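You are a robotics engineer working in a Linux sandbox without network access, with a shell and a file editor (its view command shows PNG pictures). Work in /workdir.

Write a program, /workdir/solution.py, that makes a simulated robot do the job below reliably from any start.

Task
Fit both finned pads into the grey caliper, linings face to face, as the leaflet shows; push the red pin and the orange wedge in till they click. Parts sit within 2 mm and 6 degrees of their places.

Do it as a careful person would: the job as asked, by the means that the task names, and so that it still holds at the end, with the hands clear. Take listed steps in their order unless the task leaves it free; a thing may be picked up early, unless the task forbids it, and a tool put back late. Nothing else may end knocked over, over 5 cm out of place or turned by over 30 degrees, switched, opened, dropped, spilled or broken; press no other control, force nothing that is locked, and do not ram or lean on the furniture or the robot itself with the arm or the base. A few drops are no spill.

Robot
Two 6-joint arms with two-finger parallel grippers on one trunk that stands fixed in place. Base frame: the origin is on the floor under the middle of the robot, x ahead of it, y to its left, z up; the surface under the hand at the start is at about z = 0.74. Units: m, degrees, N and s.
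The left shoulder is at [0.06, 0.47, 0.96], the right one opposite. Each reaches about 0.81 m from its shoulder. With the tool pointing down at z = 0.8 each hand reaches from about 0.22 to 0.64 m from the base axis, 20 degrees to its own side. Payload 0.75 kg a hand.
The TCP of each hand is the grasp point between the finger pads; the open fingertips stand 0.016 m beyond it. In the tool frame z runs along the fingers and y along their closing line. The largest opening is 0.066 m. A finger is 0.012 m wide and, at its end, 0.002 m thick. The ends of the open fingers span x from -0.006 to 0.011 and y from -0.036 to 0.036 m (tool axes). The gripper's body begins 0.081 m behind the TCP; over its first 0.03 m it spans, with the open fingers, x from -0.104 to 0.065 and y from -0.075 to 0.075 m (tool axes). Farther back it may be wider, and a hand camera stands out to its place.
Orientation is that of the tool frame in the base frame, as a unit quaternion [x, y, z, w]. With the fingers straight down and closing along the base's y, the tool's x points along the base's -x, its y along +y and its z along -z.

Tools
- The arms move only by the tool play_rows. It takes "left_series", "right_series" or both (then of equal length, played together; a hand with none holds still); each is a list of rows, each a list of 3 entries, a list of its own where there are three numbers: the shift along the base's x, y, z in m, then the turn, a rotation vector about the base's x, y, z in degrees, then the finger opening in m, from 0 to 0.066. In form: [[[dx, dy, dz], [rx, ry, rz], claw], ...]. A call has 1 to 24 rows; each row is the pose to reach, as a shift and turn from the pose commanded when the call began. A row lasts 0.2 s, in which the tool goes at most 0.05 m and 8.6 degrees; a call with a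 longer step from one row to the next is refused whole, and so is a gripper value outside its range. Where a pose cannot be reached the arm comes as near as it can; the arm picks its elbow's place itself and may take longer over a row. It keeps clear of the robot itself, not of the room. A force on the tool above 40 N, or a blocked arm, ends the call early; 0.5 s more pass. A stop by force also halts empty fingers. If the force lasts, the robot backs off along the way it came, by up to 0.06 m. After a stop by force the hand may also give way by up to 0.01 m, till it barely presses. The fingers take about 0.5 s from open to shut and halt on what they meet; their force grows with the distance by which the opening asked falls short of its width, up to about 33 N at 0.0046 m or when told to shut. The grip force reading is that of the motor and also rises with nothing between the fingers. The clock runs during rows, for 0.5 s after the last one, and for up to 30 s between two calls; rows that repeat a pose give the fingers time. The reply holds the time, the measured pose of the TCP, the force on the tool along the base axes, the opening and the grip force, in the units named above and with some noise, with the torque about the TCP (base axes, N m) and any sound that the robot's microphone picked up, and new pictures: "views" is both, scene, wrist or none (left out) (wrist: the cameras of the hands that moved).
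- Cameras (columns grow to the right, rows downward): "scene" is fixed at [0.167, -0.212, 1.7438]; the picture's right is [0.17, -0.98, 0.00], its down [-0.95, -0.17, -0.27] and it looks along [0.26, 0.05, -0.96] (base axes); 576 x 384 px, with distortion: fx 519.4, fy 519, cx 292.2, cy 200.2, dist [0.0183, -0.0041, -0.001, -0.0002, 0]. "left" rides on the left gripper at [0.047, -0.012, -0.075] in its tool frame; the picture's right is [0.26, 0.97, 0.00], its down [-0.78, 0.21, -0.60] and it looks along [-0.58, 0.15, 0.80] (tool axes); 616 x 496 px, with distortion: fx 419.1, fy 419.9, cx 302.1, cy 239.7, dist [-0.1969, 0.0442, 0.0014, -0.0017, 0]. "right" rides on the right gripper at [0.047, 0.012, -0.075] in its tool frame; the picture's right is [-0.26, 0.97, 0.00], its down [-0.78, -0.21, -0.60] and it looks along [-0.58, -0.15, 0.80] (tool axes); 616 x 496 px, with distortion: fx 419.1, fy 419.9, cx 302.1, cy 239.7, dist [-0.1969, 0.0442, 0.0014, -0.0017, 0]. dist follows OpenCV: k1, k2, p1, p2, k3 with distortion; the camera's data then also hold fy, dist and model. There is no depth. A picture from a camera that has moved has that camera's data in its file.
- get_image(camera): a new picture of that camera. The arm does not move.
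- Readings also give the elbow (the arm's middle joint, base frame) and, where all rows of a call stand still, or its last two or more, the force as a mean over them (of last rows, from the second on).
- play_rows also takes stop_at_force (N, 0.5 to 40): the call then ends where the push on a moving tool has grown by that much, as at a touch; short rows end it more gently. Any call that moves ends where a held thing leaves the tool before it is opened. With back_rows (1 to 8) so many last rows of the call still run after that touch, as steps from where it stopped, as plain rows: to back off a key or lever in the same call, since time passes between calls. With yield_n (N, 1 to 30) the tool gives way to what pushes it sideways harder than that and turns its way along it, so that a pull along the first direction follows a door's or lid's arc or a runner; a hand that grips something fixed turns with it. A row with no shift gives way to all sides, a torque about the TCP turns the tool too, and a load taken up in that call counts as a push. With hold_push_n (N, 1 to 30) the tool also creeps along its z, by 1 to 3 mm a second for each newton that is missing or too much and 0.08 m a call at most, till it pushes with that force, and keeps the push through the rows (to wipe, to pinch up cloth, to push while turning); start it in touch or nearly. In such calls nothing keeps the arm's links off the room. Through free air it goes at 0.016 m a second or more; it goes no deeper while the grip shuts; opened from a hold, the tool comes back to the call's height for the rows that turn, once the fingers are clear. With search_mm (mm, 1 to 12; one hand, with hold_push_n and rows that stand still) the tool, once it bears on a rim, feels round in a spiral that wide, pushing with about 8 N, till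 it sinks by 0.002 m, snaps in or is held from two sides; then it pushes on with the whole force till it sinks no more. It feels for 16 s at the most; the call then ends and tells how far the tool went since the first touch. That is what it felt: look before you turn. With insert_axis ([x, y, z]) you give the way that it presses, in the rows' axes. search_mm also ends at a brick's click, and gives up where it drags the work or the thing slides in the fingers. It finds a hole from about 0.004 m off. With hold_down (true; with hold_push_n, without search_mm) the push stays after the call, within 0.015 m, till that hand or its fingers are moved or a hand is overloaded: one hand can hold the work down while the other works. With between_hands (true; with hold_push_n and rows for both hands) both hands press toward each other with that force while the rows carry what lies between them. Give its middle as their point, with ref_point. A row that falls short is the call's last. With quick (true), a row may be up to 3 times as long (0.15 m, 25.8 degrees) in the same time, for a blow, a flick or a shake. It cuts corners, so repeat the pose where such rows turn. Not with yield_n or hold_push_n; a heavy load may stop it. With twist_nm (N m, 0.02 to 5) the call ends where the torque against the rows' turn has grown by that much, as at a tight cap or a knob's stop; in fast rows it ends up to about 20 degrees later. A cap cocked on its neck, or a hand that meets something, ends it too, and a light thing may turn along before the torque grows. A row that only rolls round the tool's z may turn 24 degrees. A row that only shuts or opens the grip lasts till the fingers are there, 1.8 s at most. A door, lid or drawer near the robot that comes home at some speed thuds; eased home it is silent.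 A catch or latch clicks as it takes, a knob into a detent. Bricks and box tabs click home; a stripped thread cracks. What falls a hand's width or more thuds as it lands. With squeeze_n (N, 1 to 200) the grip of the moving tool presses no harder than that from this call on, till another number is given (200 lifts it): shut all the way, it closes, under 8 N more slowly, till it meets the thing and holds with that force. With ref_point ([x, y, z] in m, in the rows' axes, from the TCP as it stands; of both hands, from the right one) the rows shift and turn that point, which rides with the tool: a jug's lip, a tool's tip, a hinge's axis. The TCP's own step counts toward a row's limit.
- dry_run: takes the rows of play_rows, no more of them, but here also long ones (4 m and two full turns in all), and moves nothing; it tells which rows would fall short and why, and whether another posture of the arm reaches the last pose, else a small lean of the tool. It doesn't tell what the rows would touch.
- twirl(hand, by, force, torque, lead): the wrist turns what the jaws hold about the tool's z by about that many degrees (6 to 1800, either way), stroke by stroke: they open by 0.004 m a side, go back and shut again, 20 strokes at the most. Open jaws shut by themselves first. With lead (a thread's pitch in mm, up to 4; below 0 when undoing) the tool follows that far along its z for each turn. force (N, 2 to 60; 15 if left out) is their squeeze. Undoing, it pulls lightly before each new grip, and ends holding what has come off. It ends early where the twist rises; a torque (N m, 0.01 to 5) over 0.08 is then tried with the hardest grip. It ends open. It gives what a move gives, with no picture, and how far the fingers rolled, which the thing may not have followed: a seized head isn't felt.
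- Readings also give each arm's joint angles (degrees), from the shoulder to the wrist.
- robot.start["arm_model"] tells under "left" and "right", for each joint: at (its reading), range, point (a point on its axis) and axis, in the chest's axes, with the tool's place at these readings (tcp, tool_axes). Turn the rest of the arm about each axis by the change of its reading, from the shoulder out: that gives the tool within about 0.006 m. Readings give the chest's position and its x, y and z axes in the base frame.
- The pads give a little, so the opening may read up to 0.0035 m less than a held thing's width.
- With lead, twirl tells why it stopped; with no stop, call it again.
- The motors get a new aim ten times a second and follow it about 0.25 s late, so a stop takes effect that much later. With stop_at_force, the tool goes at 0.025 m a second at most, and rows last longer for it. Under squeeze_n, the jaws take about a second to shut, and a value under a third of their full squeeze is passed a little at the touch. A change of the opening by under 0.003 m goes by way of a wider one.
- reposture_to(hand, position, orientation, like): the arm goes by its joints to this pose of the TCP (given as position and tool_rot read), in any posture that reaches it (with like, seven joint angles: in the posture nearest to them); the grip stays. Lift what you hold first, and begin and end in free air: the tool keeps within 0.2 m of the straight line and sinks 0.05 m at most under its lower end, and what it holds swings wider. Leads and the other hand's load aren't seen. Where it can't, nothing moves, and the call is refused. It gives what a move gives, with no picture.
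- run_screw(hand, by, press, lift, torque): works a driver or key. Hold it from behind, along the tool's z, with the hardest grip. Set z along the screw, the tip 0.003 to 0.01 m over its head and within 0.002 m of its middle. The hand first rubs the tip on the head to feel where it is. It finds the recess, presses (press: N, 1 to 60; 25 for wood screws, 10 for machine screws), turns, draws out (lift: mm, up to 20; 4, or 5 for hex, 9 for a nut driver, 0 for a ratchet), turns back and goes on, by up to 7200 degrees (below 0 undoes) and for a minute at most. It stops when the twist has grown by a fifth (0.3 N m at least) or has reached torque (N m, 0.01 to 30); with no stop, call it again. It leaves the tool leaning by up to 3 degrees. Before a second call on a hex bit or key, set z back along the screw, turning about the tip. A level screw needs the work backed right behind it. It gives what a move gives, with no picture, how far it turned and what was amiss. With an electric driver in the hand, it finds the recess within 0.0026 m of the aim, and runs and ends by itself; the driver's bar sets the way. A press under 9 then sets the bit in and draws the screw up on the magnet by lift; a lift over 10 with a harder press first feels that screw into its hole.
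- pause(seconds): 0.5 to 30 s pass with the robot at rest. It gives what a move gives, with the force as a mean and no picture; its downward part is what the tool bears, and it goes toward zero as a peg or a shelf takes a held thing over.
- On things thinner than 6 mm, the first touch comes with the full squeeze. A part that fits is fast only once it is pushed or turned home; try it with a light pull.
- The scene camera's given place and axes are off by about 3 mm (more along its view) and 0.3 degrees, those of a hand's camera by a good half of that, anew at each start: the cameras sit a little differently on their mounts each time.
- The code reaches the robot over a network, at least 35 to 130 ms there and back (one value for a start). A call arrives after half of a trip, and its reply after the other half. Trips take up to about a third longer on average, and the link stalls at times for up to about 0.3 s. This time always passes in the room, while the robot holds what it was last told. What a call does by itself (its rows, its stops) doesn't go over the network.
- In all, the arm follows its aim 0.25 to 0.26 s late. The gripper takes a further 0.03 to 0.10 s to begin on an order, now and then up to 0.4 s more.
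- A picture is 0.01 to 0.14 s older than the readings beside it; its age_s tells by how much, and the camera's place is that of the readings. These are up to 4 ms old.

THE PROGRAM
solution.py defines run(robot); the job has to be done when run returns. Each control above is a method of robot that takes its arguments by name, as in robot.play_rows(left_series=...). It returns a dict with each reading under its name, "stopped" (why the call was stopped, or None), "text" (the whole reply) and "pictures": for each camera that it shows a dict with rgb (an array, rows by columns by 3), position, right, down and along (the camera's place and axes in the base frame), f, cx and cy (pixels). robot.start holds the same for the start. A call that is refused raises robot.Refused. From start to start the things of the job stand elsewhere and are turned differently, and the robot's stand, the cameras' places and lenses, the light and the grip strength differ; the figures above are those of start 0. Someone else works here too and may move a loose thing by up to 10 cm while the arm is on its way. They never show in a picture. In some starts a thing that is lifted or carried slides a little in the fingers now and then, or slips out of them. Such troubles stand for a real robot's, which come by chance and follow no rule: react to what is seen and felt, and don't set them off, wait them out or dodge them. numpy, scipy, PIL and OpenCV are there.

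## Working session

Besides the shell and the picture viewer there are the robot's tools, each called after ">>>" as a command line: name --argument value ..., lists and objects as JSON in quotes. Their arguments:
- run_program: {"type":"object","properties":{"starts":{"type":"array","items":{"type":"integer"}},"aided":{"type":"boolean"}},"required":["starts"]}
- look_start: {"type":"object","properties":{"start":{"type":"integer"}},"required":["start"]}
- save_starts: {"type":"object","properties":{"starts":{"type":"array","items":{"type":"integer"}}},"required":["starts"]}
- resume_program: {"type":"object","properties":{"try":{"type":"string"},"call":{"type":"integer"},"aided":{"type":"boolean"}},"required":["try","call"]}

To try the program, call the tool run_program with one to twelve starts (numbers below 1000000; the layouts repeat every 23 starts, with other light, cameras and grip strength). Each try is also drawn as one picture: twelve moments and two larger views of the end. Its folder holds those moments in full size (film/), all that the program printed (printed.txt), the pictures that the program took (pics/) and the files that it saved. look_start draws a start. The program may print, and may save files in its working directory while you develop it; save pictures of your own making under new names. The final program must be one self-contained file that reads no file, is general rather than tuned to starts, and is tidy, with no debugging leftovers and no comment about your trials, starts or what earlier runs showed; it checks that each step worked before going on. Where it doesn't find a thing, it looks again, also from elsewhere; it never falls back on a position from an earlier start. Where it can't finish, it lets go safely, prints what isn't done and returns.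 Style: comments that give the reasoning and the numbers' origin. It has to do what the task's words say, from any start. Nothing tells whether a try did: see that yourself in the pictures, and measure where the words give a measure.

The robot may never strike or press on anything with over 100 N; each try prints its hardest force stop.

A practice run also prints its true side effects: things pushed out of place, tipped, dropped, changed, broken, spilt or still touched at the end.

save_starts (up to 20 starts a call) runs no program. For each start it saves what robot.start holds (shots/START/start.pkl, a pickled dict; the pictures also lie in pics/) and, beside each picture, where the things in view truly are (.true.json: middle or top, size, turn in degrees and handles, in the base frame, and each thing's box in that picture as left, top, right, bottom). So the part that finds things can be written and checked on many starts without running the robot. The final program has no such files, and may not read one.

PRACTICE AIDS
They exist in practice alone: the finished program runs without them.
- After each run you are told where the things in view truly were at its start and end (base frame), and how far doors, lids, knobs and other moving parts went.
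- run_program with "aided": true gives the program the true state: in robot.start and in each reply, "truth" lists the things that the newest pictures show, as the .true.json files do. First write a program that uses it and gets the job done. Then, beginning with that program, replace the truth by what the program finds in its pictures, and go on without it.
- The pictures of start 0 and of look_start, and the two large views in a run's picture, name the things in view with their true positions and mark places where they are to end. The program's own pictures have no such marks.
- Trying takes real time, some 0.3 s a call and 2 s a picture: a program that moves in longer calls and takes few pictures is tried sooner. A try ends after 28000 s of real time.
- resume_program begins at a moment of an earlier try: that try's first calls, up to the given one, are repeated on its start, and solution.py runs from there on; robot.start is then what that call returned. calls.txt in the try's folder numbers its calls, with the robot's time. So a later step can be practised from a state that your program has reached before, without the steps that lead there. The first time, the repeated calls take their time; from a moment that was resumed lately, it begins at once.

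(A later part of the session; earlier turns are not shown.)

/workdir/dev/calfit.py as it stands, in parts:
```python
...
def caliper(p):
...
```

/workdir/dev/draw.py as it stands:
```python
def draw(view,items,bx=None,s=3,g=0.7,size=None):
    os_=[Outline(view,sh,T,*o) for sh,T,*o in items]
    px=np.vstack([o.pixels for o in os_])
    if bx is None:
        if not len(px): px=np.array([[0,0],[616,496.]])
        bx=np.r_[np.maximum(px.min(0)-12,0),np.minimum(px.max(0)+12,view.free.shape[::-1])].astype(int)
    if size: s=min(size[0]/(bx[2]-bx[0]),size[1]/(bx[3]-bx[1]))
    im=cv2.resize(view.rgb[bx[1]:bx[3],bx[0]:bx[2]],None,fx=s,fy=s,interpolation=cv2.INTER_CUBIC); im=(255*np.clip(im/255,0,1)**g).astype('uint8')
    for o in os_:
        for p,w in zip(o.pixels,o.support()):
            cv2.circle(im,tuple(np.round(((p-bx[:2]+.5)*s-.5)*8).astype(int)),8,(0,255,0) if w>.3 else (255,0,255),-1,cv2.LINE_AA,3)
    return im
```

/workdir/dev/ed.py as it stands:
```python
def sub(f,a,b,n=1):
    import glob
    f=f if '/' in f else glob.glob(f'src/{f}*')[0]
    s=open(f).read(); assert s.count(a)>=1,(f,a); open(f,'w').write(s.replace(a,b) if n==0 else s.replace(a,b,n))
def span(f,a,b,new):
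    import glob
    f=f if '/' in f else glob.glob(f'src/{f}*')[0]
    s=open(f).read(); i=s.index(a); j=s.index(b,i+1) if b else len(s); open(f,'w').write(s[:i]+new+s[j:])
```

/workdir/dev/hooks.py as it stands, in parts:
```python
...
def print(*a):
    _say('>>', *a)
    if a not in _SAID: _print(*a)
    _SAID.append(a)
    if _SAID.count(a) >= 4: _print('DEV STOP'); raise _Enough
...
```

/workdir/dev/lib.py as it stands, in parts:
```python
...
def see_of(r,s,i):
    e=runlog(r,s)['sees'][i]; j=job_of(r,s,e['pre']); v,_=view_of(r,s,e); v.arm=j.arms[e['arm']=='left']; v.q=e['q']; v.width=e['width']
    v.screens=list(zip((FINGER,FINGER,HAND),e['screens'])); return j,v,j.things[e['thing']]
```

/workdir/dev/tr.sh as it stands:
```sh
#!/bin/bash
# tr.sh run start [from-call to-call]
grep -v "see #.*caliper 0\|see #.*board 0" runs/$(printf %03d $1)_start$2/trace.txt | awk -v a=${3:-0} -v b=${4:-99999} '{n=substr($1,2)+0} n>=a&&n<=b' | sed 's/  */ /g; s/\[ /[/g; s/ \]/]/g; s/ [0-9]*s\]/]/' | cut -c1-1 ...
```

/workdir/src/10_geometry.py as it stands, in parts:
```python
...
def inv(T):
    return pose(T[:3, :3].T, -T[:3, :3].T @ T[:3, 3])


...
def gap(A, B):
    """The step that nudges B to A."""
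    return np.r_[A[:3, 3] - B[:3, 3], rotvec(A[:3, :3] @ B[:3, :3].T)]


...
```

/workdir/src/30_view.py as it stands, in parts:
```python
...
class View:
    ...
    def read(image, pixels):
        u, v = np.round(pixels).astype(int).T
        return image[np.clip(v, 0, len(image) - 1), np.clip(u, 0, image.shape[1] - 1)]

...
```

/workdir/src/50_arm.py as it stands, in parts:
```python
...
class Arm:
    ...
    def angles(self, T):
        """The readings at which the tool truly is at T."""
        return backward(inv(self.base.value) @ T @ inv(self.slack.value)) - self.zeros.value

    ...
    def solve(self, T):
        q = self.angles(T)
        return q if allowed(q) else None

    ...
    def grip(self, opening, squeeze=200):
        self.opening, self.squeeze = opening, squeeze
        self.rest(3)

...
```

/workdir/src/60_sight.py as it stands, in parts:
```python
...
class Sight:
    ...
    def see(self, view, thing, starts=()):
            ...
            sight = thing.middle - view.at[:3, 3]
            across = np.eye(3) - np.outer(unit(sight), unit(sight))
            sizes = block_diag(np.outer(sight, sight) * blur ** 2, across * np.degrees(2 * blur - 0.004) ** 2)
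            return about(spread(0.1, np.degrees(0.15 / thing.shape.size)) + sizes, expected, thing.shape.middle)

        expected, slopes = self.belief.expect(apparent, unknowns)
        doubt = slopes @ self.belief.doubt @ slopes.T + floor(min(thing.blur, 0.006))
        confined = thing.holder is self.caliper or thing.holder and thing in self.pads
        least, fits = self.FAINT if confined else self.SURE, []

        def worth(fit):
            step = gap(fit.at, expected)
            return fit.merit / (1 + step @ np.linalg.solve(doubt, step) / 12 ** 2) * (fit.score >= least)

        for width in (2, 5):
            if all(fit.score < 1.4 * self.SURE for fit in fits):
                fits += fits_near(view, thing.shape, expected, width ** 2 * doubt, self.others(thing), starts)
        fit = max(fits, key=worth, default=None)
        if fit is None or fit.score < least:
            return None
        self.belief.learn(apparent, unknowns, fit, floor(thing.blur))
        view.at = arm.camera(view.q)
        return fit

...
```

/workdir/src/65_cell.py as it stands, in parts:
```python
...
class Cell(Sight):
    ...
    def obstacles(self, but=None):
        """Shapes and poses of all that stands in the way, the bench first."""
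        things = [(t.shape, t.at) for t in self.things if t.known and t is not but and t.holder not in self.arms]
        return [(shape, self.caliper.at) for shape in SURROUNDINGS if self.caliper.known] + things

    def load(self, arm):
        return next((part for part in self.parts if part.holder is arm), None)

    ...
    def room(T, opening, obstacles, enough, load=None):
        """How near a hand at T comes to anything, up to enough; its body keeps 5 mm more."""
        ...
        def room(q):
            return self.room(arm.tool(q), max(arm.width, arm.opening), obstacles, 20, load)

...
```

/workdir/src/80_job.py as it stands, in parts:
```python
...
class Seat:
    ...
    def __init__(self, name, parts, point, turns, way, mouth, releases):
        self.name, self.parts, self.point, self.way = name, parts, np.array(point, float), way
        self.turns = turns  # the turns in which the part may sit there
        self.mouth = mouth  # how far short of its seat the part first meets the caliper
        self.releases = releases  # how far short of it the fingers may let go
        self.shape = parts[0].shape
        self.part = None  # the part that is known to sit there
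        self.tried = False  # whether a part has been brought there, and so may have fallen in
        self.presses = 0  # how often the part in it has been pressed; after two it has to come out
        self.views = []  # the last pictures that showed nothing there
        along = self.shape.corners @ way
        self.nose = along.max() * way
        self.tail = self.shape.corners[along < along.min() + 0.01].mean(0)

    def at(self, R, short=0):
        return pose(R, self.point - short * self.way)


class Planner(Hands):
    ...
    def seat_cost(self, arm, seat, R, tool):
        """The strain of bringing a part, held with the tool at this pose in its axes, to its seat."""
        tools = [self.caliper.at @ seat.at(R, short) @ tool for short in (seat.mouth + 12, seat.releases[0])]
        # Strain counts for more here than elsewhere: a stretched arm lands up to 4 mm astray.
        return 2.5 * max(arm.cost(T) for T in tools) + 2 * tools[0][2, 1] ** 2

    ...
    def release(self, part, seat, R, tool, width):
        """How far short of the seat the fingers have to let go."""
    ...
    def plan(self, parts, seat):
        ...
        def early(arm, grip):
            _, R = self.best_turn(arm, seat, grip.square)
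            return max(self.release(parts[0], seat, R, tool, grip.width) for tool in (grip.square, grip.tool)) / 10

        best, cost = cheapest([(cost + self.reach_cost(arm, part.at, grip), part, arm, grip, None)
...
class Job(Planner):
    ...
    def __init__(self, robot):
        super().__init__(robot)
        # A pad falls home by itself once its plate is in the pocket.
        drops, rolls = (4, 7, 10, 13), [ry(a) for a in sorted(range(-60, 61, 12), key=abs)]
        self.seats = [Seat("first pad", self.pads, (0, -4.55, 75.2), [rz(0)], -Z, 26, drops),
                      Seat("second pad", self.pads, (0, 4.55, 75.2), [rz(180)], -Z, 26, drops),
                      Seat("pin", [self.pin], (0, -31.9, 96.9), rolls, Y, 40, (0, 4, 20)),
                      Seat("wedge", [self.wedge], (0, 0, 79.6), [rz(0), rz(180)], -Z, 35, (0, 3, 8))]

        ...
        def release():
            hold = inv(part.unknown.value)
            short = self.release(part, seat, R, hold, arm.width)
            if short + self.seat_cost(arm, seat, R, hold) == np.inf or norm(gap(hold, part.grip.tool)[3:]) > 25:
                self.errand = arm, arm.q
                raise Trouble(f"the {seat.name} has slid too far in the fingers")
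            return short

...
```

```bash
cd /workdir && python3 - <<'EOF'
exec(open('dev/ed.py').read())
sub('60','''        least, fits = self.FAINT if confined else self.SURE, []

        def worth(fit):
            step = gap(fit.at, expected)
            return fit.merit / (1 + step @ np.linalg.solve(doubt, step) / 12 ** 2) * (fit.score >= least)
''','''        fits = []

        def worth(fit):
            step = gap(fit.at, expected)
            surprise = np.sqrt(step @ np.linalg.solve(doubt, step))  # in standard deviations
            least = self.FAINT if confined and surprise < 7 else self.SURE
            return fit.merit / (1 + (surprise / 12) ** 2) * (fit.score >= least)
''')
sub('60','''        if fit is None or fit.score < least:
''','''        if not (fit and worth(fit)):
''')
EOF
bash dev/tr.sh 30 160 | grep -v "push\|caliper\|board" | cut -c1-140 | sed -n 20,90p; cat dev/plan1.py
```

```text
[60] see #36 r pad 0.57 n306 [0.1 0.2 -0. 0.7 -0.2 0.]
[60] entered True nose [-0. 0.2 21.6] tail [-0. -0.3 21.6]
[67] entered True nose [0. -0. 11.2] tail [0. -0. 11.2]
[67] measure pad first pad
[72] see #39 r pad 0.45 n261 [0.1 0.1 0.2 -0.1 -0.1 -0.3]
[72] see #40 r pad 0.51 n254 [-0.3 -0.1 -0.2 0.4 -0.1 0.1]
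[72] entered True nose [-0.2 0.1 0.1] tail [-0.3 -0.1 0.1]
[72] inspect pad
[77] see #45 l pad 0.59 n292 [0.4 -0.3 -0.4 1.6 -2. 1.1]
[77] see #46 l pad 0.49 n351 [-0.2 0.3 0.5 -1.5 1.4 -0.7]
[77] plan second pad [519. 194. 744.] left w28 lean 106 skew -8 relay 2s
[77] take pad left 
[79] see #48 l pad 0.57 n321 [-0.3 0.4 -0.2 -1.3 0.5 -0.]
[82] see #50 l pad 0.53 n323 [-0.1 -0.1 -0.2 -0.1 0.4 -0.1]
[87] lay_down left 
[88] see #53 l pad 0.45 n259 [1.3 -0.6 0.3 -0.1 1.8 -2.1]
[93] entered True nose [-0.2 0.1 0.1] tail [-0.3 -0.1 0.1]
[93] inspect pad
[98] see #56 l pad 0.50 n304 [-0.4 -0.1 0.2 -0.3 0.3 0.]
[98] see #57 r pad 0.52 n331 [0.2 -0.1 0.2 0.3 -0.3 -0.]
[98] plan second pad [293. -1. 743.] right w28 lean 46 skew 0 relay 3s
[98] take pad right 
[101] see #58 r pad 0.55 n359 [0.4 0.6 0.1 -0.1 0.3 -0.]
[103] see #59 r pad 0.55 n346 [-0.1 -0.3 0.2 -0. 0.1 -0.]
[107] lay_down right 
[108] see #60 r pad 0.62 n305 [0. -0.1 0.2 -0.1 -0.2 -0.2]
[116] entered True nose [-0.2 0.1 0.1] tail [-0.4 -0.1 0.1]
[116] inspect pad
[122] see #65 l pad 0.60 n312 [-0.4 -0.1 -0.1 -1. 1. -0.2]
[122] see #66 r pad 0.59 n386 [0.1 -0. 0.4 0.7 -0.8 0.]
[122] plan second pad [418. 61. 745.] left w28 lean 76 skew 0 0s
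[122] take pad left 
[125] see #68 l pad 0.58 n385 [0.1 0.2 0. 0.4 0. 0.1]
[127] see #70 l pad 0.51 n374 [-0. -0.1 -0.1 -0.1 -0. 0.]
[133] insert left second pad
[134] see #72 l pad 0.50 n289 [0. -0.2 0.2 0.1 -0.2 -0.1]
[134] >> Trouble: the second pad has slid too far in the fingers.
[135] lay_down left
[136] see #75 l pad 0.50 n289 [-0. -0. 0. 0. -0. 0.]
[141] entered True nose [-0.2 0.1 0.2] tail [-0.4 -0.1 0.2]
[141] inspect pad
[146] see #80 l pad 0.61 n312 [-0.8 -0.6 0. 0.1 1. 0.]
[146] see #81 r pad 0.64 n387 [0. 0.1 0.7 -0.1 -0.9 -0.]
[146] plan second pad [413. 59. 746.] left w28 lean 68 skew 0 0s
[146] take pad left 
[149] see #83 l pad 0.51 n375 [0.7 -0.2 0.1 0.1 0.1 0.3]
[151] see #84 l pad 0.46 n367 [-0.2 -0. -0.4 0.1 0. -0.1]
[157] insert left second pad
[158] see #85 l pad 0.49 n278 [-0.3 -1.2 0.6 0.1 0.3 -0.7]
[161] see #87 l pad 0.56 n281 [0.1 0.3 0.2 0.2 0.1 0.1]
[163] see #89 r pad 0.46 n247 [0.1 0.2 0.4 0.1 -0. 0.]
[165] see #91 l pad 0.48 n280 [-0. -0. -0.1 -0.1 0.1 -0.1]
[166] see #93 r pad 0.45 n247 [-0.1 -0.3 -0.9 -0.1 0. -0.]
[169] see #95 r pad 0.46 n237 [0.1 0.2 0.8 0.2 0.1 -0.1]
[169] entered True nose [0.2 0.1 19.1] tail [0.3 -0.1 19.1]
[174] entered True nose [-0.2 0.1 0.3] tail [-0.3 -0.2 0.3]
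[174] entered True nose [0. -0. 13.3] tail [-0. -0. 13.3]
[174] measure pad second pad
[180] see #98 l pad 0.22 n265 [0. -0.1 0.4 -1.1 0.1 0.1]
[180] see #99 l pad 0.34 n259 [0.1 -0. -0.1 -0.1 -0.2 -0.1]
[180] entered True nose [0.1 -0.5 0.4] tail [0.1 0.3 0.3]
[180] inspect pin
[186] see #102 r pin 0.46 n145 [-0.2 0.4 -0. -1.6 0. 0.1]
[186] see #103 l pin 0.51 n144 [-0. -0.3 0.2 1.4 -0. -0.]
[186] plan pin [360. -25. 766.] right w8 lean 45 skew 0 0s
[186] take pin right 
[190] see #105 r pin 0.53 n86 [0.6 -0.2 -0.1 -0.1 -0. -0.2]
[193] see #107 r pin 0.49 n77 [0. -0. -0. -0.1 0. -0.1]
[202] insert right pin
[203] see #109 r pin 0.44 n26 [-0.9 0.2 0.3 0.5 -0. 0.7]
[205] see #111 r pin 0.54 n25 [0. 0.2 -0. -0.3 0. -0.5]
from lib import *
class R: start=log(1)[0]['d']
def truth(s):
    th={}
    for f in glob.glob(f'shots/{s}/pics/*.true.json'):
        for t in json.load(open(f))['things']: th[(t['name'],tuple(t['centre']))]=t
    return list(th.values())
def world(s):
    j=Job(R); T=truth(s); g=lambda n:[t for t in T if t['name']==n]; c=lambda t:1000*np.array(t['centre'])
    p=c(g('chain box')[0])+[125,310,0] if g('chain box') else c(g('bar end stopper')[0])+[100,-362,0] if g('bar end stopper') else c(g('pad board')[0])+[50,-135,0]
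    j.caliper.put(shift([p[0],p[1],740]),1,1)
    for th,n in((j.pad_board,'pad board'),(j.pin_board,'pin board')):
        t=g(n)[0]; th.put(pose(rz(t['yaw']+90),[*c(t)[:2],740]),1,1)
    t=(g('brake leaflet') or [dict(centre={11:[.715,.1,0],16:[.71,-.11,0]}.get(s,[.69,-.03,0]),yaw=-90)])[0]
    j.leaflet.put(pose(rz(t['yaw']+90),[*c(t)[:2],740])@shift([-96.5,0,0]),1,1)
    j.pin.put(j.pin_board.at@shift([-35,-21.3,26]),1,1); j.wedge.put(j.pin_board.at@shift([35,0,12]),1,1)
    for pad,t in zip(j.pads,g('finned pad')):
        M=pose(rz(t['yaw']+90)@rx(t['tilt']),c(t))@shift(-PAD.middle); M[2,3]+=max(0,740-place(M,PAD.corners)[:,2].min()); pad.put(M,1,1)
    return j
def lean(g): return angle(g.tool[:3,2],-Z)
def job(s):
    j=world(s); o='%2d %s '%(s,j.caliper.at[:2,3]); loose=list(j.pads); t0=time.time()
    for seat,things in zip(j.seats,(loose,loose,[j.pin],[j.wedge])):
        try:
            for _ in range(5):
                p=j.plan(things,seat)
                if not p:
                    p=j.plan_slide([t for t in things if t.middle[2]<762])
                    if not p: raise Trouble('nodrag')
                    p[0].put(shift(p[3])@p[0].at,1,1); o+='DRAG%s%s '%(p[1].name[0],p[3][:2].round()); continue
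                th,arm,g,T=p; o+='%s%.0f/%.0f/%.0f(%.1f %.1f)'%(arm.name[0],g.width,lean(g),90-angle(g.tool[:3,2],X),j.reach_cost(arm,th.at,g),j.way_in(th,th.at,g)[1]); o+='' if T is not None else 's%.1f'%j.best_turn(arm,seat,g.square)[0]
                if T is None: break
                tl=round(90-heading(T[2,1:])); fl=dict(WAYS_DOWN[PAD])[tl] if abs(tl)==22 else None; T=T if fl is None else shift([*place(T,PAD.middle)[:2],740])@stances(PAD,[fl],[heading(T[:,0])])[0]; th.put(T,1,1); o+='>FLIP>' if fl else '>'
        except Trouble as e: o+='FAIL '+str(e)[:20]; th=things[0]
        th.put(j.caliper.at@seat.at(seat.turns[0]),1,1,j.caliper); things.remove(th); o+=' | '
    return (o+'%.0fs'%(time.time()-t0)).replace('s0.0','').replace('(0.0 0.0)','').replace('/-0','').replace('/0','').replace('r8/38(0.0 1.1)','.')
if __name__=='__main__':
    import multiprocessing as mp
    for r in mp.Pool(2).imap(job,[int(a) for a in sys.argv[1:]] or range(23)): print(r,flush=True)
```

```bash
cd /workdir && cat > dev/t1.py <<'EOF'
from lib import *
for r,s,i in ((30,160,73),(30,160,86)):
    j,v,t=see_of(r,s,i); arm=j.arms[1]; part=j.load(arm); seat=j.seats[1]; hold=inv(part.unknown.value)
    R=seat.turns[0]
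    print('gap',gap(hold,part.grip.tool),'cost',j.seat_cost(arm,seat,R,hold),j.seat_cost(arm,seat,R,part.grip.tool),arm.width)
    for tool,w in ((hold,arm.width),(part.grip.tool,28)):
        for short in seat.releases+(16,38):
            T=j.caliper.at@seat.at(R,short)@tool
            print(short,[[round(j.room(T,o,[ob],3),1) for ob in j.obstacles(part)] for o in (w,w+8)],arm.angles(T).round(0))
EOF
python3 dev/t1.py
```

```text
gap [-0.09 -0.15 -0.85 -0.01  0.2   0.16] cost 7.063389210206901e-05 1.2129708201112173e-05 26.9
4 [[3, -3.4, 3, 3, 3, 3, 3, 3, 3, 3], [3, -4.8, 3, 3, 3, 3, 3, 3, 3, 3]] [-17.  46.  93. -91.  68. -42.]
7 [[3, -3.1, 3, 3, 3, 3, 3, 3, 3, 3], [3, -4.8, 3, 3, 3, 3, 3, 3, 3, 3]] [-17.  46.  93. -91.  68. -42.]
10 [[3, -2.4, 3, 3, 3, 3, 3, 3, 3, 3], [3, -2.4, 3, 3, 3, 3, 3, 3, 3, 3]] [-17.  45.  93. -91.  68. -42.]
13 [[3, 0.6, 3, 3, 3, 3, 3, 3, 3, 3], [3, 0.6, 3, 3, 3, 3, 3, 3, 3, 3]] [-17.  45.  93. -91.  68. -43.]
16 [[3, 3, 3, 3, 3, 3, 3, 3, 3, 3], [3, 3, 3, 3, 3, 3, 3, 3, 3, 3]] [-17.  44.  93. -91.  68. -43.]
38 [[3, 3, 3, 3, 3, 3, 3, 3, 3, 3], [3, 3, 3, 3, 3, 3, 3, 3, 3, 3]] [-17.  41.  94. -90.  68. -46.]
4 [[3, -3.9, 3, 3, 3, 3, 3, 3, 3, 3], [3, -5.1, 3, 3, 3, 3, 3, 3, 3, 3]] [-17.  46.  93. -91.  68. -42.]
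7 [[3, -3.6, 3, 3, 3, 3, 3, 3, 3, 3], [3, -4.1, 3, 3, 3, 3, 3, 3, 3, 3]] [-17.  46.  93. -91.  68. -42.]
10 [[3, -1.6, 3, 3, 3, 3, 3, 3, 3, 3], [3, -1.6, 3, 3, 3, 3, 3, 3, 3, 3]] [-17.  45.  93. -91.  68. -43.]
13 [[3, 1.3, 3, 3, 3, 3, 3, 3, 3, 3], [3, 1.3, 3, 3, 3, 3, 3, 3, 3, 3]] [-17.  45.  93. -91.  68. -43.]
16 [[3, 3, 3, 3, 3, 3, 3, 3, 3, 3], [3, 3, 3, 3, 3, 3, 3, 3, 3, 3]] [-17.  44.  93. -91.  68. -43.]
38 [[3, 3, 3, 3, 3, 3, 3, 3, 3, 3], [3, 3, 3, 3, 3, 3, 3, 3, 3, 3]] [-17.  41.  94. -90.  68. -46.]
gap [-0.15  0.08  0.16 -0.49 -0.58  0.13] cost 0.00011831181586025063 1.2076315044323173e-05 26.9
4 [[3, -3.1, 3, 3, 3, 3, 3, 3, 3, 3], [3, -4.2, 3, 3, 3, 3, 3, 3, 3, 3]] [-18.  42.  93. -83.  62. -50.]
7 [[3, -2.0, 3, 3, 3, 3, 3, 3, 3, 3], [3, -2.4, 3, 3, 3, 3, 3, 3, 3, 3]] [-18.  42.  93. -83.  62. -50.]
10 [[3, 0.8, 3, 3, 3, 3, 3, 3, 3, 3], [3, 0.3, 3, 3, 3, 3, 3, 3, 3, 3]] [-18.  41.  93. -83.  62. -51.]
13 [[3, 3, 3, 3, 3, 3, 3, 3, 3, 3], [3, 3, 3, 3, 3, 3, 3, 3, 3, 3]] [-18.  41.  93. -83.  62. -51.]
16 [[3, 3, 3, 3, 3, 3, 3, 3, 3, 3], [3, 3, 3, 3, 3, 3, 3, 3, 3, 3]] [-18.  41.  93. -83.  62. -51.]
38 [[3, 3, 3, 3, 3, 3, 3, 3, 3, 3], [3, 3, 3, 3, 3, 3, 3, 3, 3, 3]] [-18.  38.  93. -81.  62. -54.]
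4 [[3, -3.5, 3, 3, 3, 3, 3, 3, 3, 3], [3, -4.5, 3, 3, 3, 3, 3, 3, 3, 3]] [-18.  42.  93. -84.  62. -49.]
7 [[3, -2.0, 3, 3, 3, 3, 3, 3, 3, 3], [3, -2.3, 3, 3, 3, 3, 3, 3, 3, 3]] [-18.  42.  93. -84.  62. -49.]
10 [[3, 0.8, 3, 3, 3, 3, 3, 3, 3, 3], [3, 0.4, 3, 3, 3, 3, 3, 3, 3, 3]] [-18.  42.  93. -84.  62. -49.]
13 [[3, 3, 3, 3, 3, 3, 3, 3, 3, 3], [3, 3, 3, 3, 3, 3, 3, 3, 3, 3]] [-18.  41.  93. -83.  62. -50.]
16 [[3, 3, 3, 3, 3, 3, 3, 3, 3, 3], [3, 3, 3, 3, 3, 3, 3, 3, 3, 3]] [-18.  41.  93. -83.  62. -50.]
38 [[3, 3, 3, 3, 3, 3, 3, 3, 3, 3], [3, 3, 3, 3, 3, 3, 3, 3, 3, 3]] [-18.  38.  93. -82.  62. -53.]
```

```bash
cd /workdir && python3 - <<'EOF'
exec(open('dev/ed.py').read())
sub('80','''  # how far short of it the fingers may let go
''','''  # how far short of it the fingers may let go; plans keep the last in reserve
''')
sub('80','''            return max(self.release(parts[0], seat, R, tool, grip.width) for tool in (grip.square, grip.tool)) / 10
''','''            short = max(self.release(parts[0], seat, R, tool, grip.width) for tool in (grip.square, grip.tool))
            return short / 10 if short < seat.releases[-1] else np.inf
''')
sub('80','(4, 7, 10, 13),','(4, 7, 10, 13, 16),')
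sub('80','(0, 4, 20))','(0, 4, 20, 23))')
sub('80','(0, 3, 8))','(0, 3, 8, 11))')
EOF
cat dev/tdist.py; python3 dev/plan1.py
```

```text
# practice only: false beliefs and fingers that open by themselves, to exercise the recovery
_D = [None]; _DONE = set()
def _dice():
    if _D[0] is None: _D[0] = np.random.default_rng(int(np.asarray(_R[0].start['pictures']['scene']['rgb']).sum()))
    return _D[0]
_plan3 = Job.plan
def _plan4(self, parts, seat):
    d = _dice()
    if ('m', seat.name) not in _DONE:
        _DONE.add(('m', seat.name))
        if d.random() < _PMOVE:
            part = (_plan3(self, parts, seat) or parts)[0]
            group = [part] if part in self.pads else [self.pin_board] + [p for p in (self.pin, self.wedge) if not p.holder]
            rest = [(t.shape, t.at) for t in self.things if t not in group and t.known]
            for _ in range(200):
                c = group[0].middle; v = d.uniform(25, 100) * rz(d.uniform(0, 360)) @ X
                M = shift(c + v) @ pose(rz(d.uniform(-25, 25))) @ shift(-c)
                if 300 < (c + v)[0] < 500 and abs((c + v)[1] - self.caliper.at[1, 3]) < 215 and min(apart(group[0].shape, M @ group[0].at, *o, 20) for o in rest) > 12: break
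            for t in group: t.unknown.value = M @ t.unknown.value
            _say('TEST moved', group[0].name, v.round()); _print('TEST moved', group[0].name, v[:2].round())
    return _plan3(self, parts, seat)
Job.plan = _plan4
_follow3 = Arm.follow; _J = [None]
_ins = Job.insert
def _ins2(self, arm, seat):
    _J[0] = None
    if ('d', seat.name) not in _DONE:
        _DONE.add(('d', seat.name))
        if _dice().random() < _PDROP: _J[0] = seat.name
    return _ins(self, arm, seat)
Job.insert = _ins2
def _follow4(self, path, *a, **k):
    if _J[0] and self.opening == 0 and self.width > 3:
        way = [c for a_, b in zip([self.q] + path, path) for c in between(a_, b, 10, 5)]
        _follow3(self, way[:_dice().integers(1, len(way) + 1)][::-4][::-1])
        _say('TEST drop', _J[0], self.at[:3, 3].round()); _print('TEST drop', _J[0], self.at[:3, 3].round()); _J[0] = None
        self.grip(self.width + 8); self.grip(0); raise Stopped('TEST: it left the tool ' + str(_R[0].n))
    return _follow3(self, path, *a, **k)
Arm.follow = _follow4
_PMOVE, _PDROP = .4, .45
 0 [500. -70.] l28/60(0.3 2.8)s1.3 | r28/60/6(0.0 1.2) | . | r28/42 | 13s
 1 [450.  80.] l28/60 | r28/60(0.3 0.6) | . | r28/50 | 2s
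 2 [450. -20.] l28/52(0.0 0.1) | r28/68/11(0.2 1.0) | r8/40/-12(0.0 1.0) | r28/42(0.2 0.0) | 2s
 3 [450. -70.] l28/68/11(0.0 1.1) | l40/76(0.0 0.3)>r28/60 | . | r28/42 | 11s
 4 [450.  30.] l28/68(0.1 0.0) | r28/86(0.0 2.1)>r28/52 | . | r28/34 | 11s
 5 [450. -70.] l28/60 | l28/96>r28/60 | . | r28/34(0.0 0.6) | 9s
 6 [450.  80.] l28/60 | l40/76(0.0 0.3)>r28/60 | . | r28/50>r28/58(0.0 1.5) | 18s
 7 [450. -70.] l28/52 | l28/76>r28/60 | . | r28/42 | 14s
 8 [450.  30.] l28/44 | r28/68(1.9 0.0) | r8/38(0.2 1.1) | r28/42 | 2s
 9 [450.  80.] l36/76(0.0 0.1)>l28/44 | r28/60/6(0.1 0.5) | r8/40/-12(0.0 1.0) | r28/50(1.4 0.0) | 23s
10 [ 500. -120.] r28/46(0.0 0.1)>FLIP>r28/76 | l28/116/8(1.3 3.7)>r28/60 | . | r28/42 | 18s
11 [500.  80.] l28/44 | r28/68s1.0 | r8/45(0.0 0.9)s0.1 | l28/27/6(0.0 0.5) | 2s
12 [450. -20.] l28/60(0.1 0.0) | l36/76>r28/60 | . | r28/42 | 16s
13 [500.  80.] l28/68(0.2 2.4) | l28/76>r28/68s1.0 | r8/40/-12(0.4 1.0)s0.3 | l28/30/16(2.4 0.0) | 13s
14 [450. -20.] l28/60 | l28/76>r28/60 | . | r28/26 | 18s
15 [450. -20.] r28/76>l28/44 | r28/106(0.1 0.0)>r28/60 | . | r28/42 | 27s
16 [ 500. -120.] r28/46(0.6 0.0)>FLIP>r28/52(0.0 1.0) | r28/60/-6(0.0 3.8) | . | r28/42 | 23s
17 [450.  80.] l28/52(0.6 1.7) | r28/84 | . | r28/50 | 2s
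18 [ 450. -120.] r28/76>l28/68 | r36/76(0.0 0.4)>r28/60 | . | r28/42 | 23s
19 [450.  80.] l28/68 | l40/76(0.0 0.3)>r28/60 | r8/47/-11(0.0 0.7) | r28/50(0.1 0.0) | 7s
20 [ 450. -120.] l28/68 | r28/60 | r8/31(0.0 1.2) | r28/26 | 3s
21 [450.  80.] l28/44 | r28/52 | r8/40/-12(0.2 1.0) | l28/28/11(0.1 0.0) | 3s
22 [500. 130.] l28/68(0.1 0.0) | l28/106/-8(0.0 1.8)>r28/46(0.2 0.3)>FLIP>l28/76(0.0 0.2) | r8/45(0.0 0.9)s1.0 | l28/26 | 12s
```

```bash
cd /workdir && python3 dev/build.py hooks tdist && cat dev/build.py dev/sum.sh
```

```text
2121 lines
import sys,glob
fs=sorted(glob.glob('src/*.py'))+[f'dev/{a}.py' for a in sys.argv[1:]]
s=''.join(open(f).read().strip('\n')+'\n\n\n' for f in fs).rstrip('\n')+'\n'
compile(s,'solution.py','exec'); open('solution.py','w').write(s); print(s.count('\n'),'lines')
#!/bin/bash
# sum.sh RUN : one line of events per start
for d in runs/$(printf %03d $1)_start*; do echo -n "${d#*start}: "; awk '
/ survey/{printf "SURVEY "} / plan /{printf "%s%s ", ($0~/left/?"l":"r"), ($0~/relay/?"R":"")} / lay_down/{printf "lay "} / insert /{printf "<%s> ", $NF; pend=0}
/ push .* [0-9]*N miss/{p=$0} /entered False/{f++; if(f%2)printf "x"} / press /{printf "press "} /STOPPED/{printf "STOP "} /heard/{printf "%s ", substr($NF,1,4)} /NOT SEEN/{printf "?%s ",$6}
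/Trouble/{printf "T%s] ", $1} /end; cpu/{printf "| %s %s\n",$2,$NF}' $d/trace.txt; done
```

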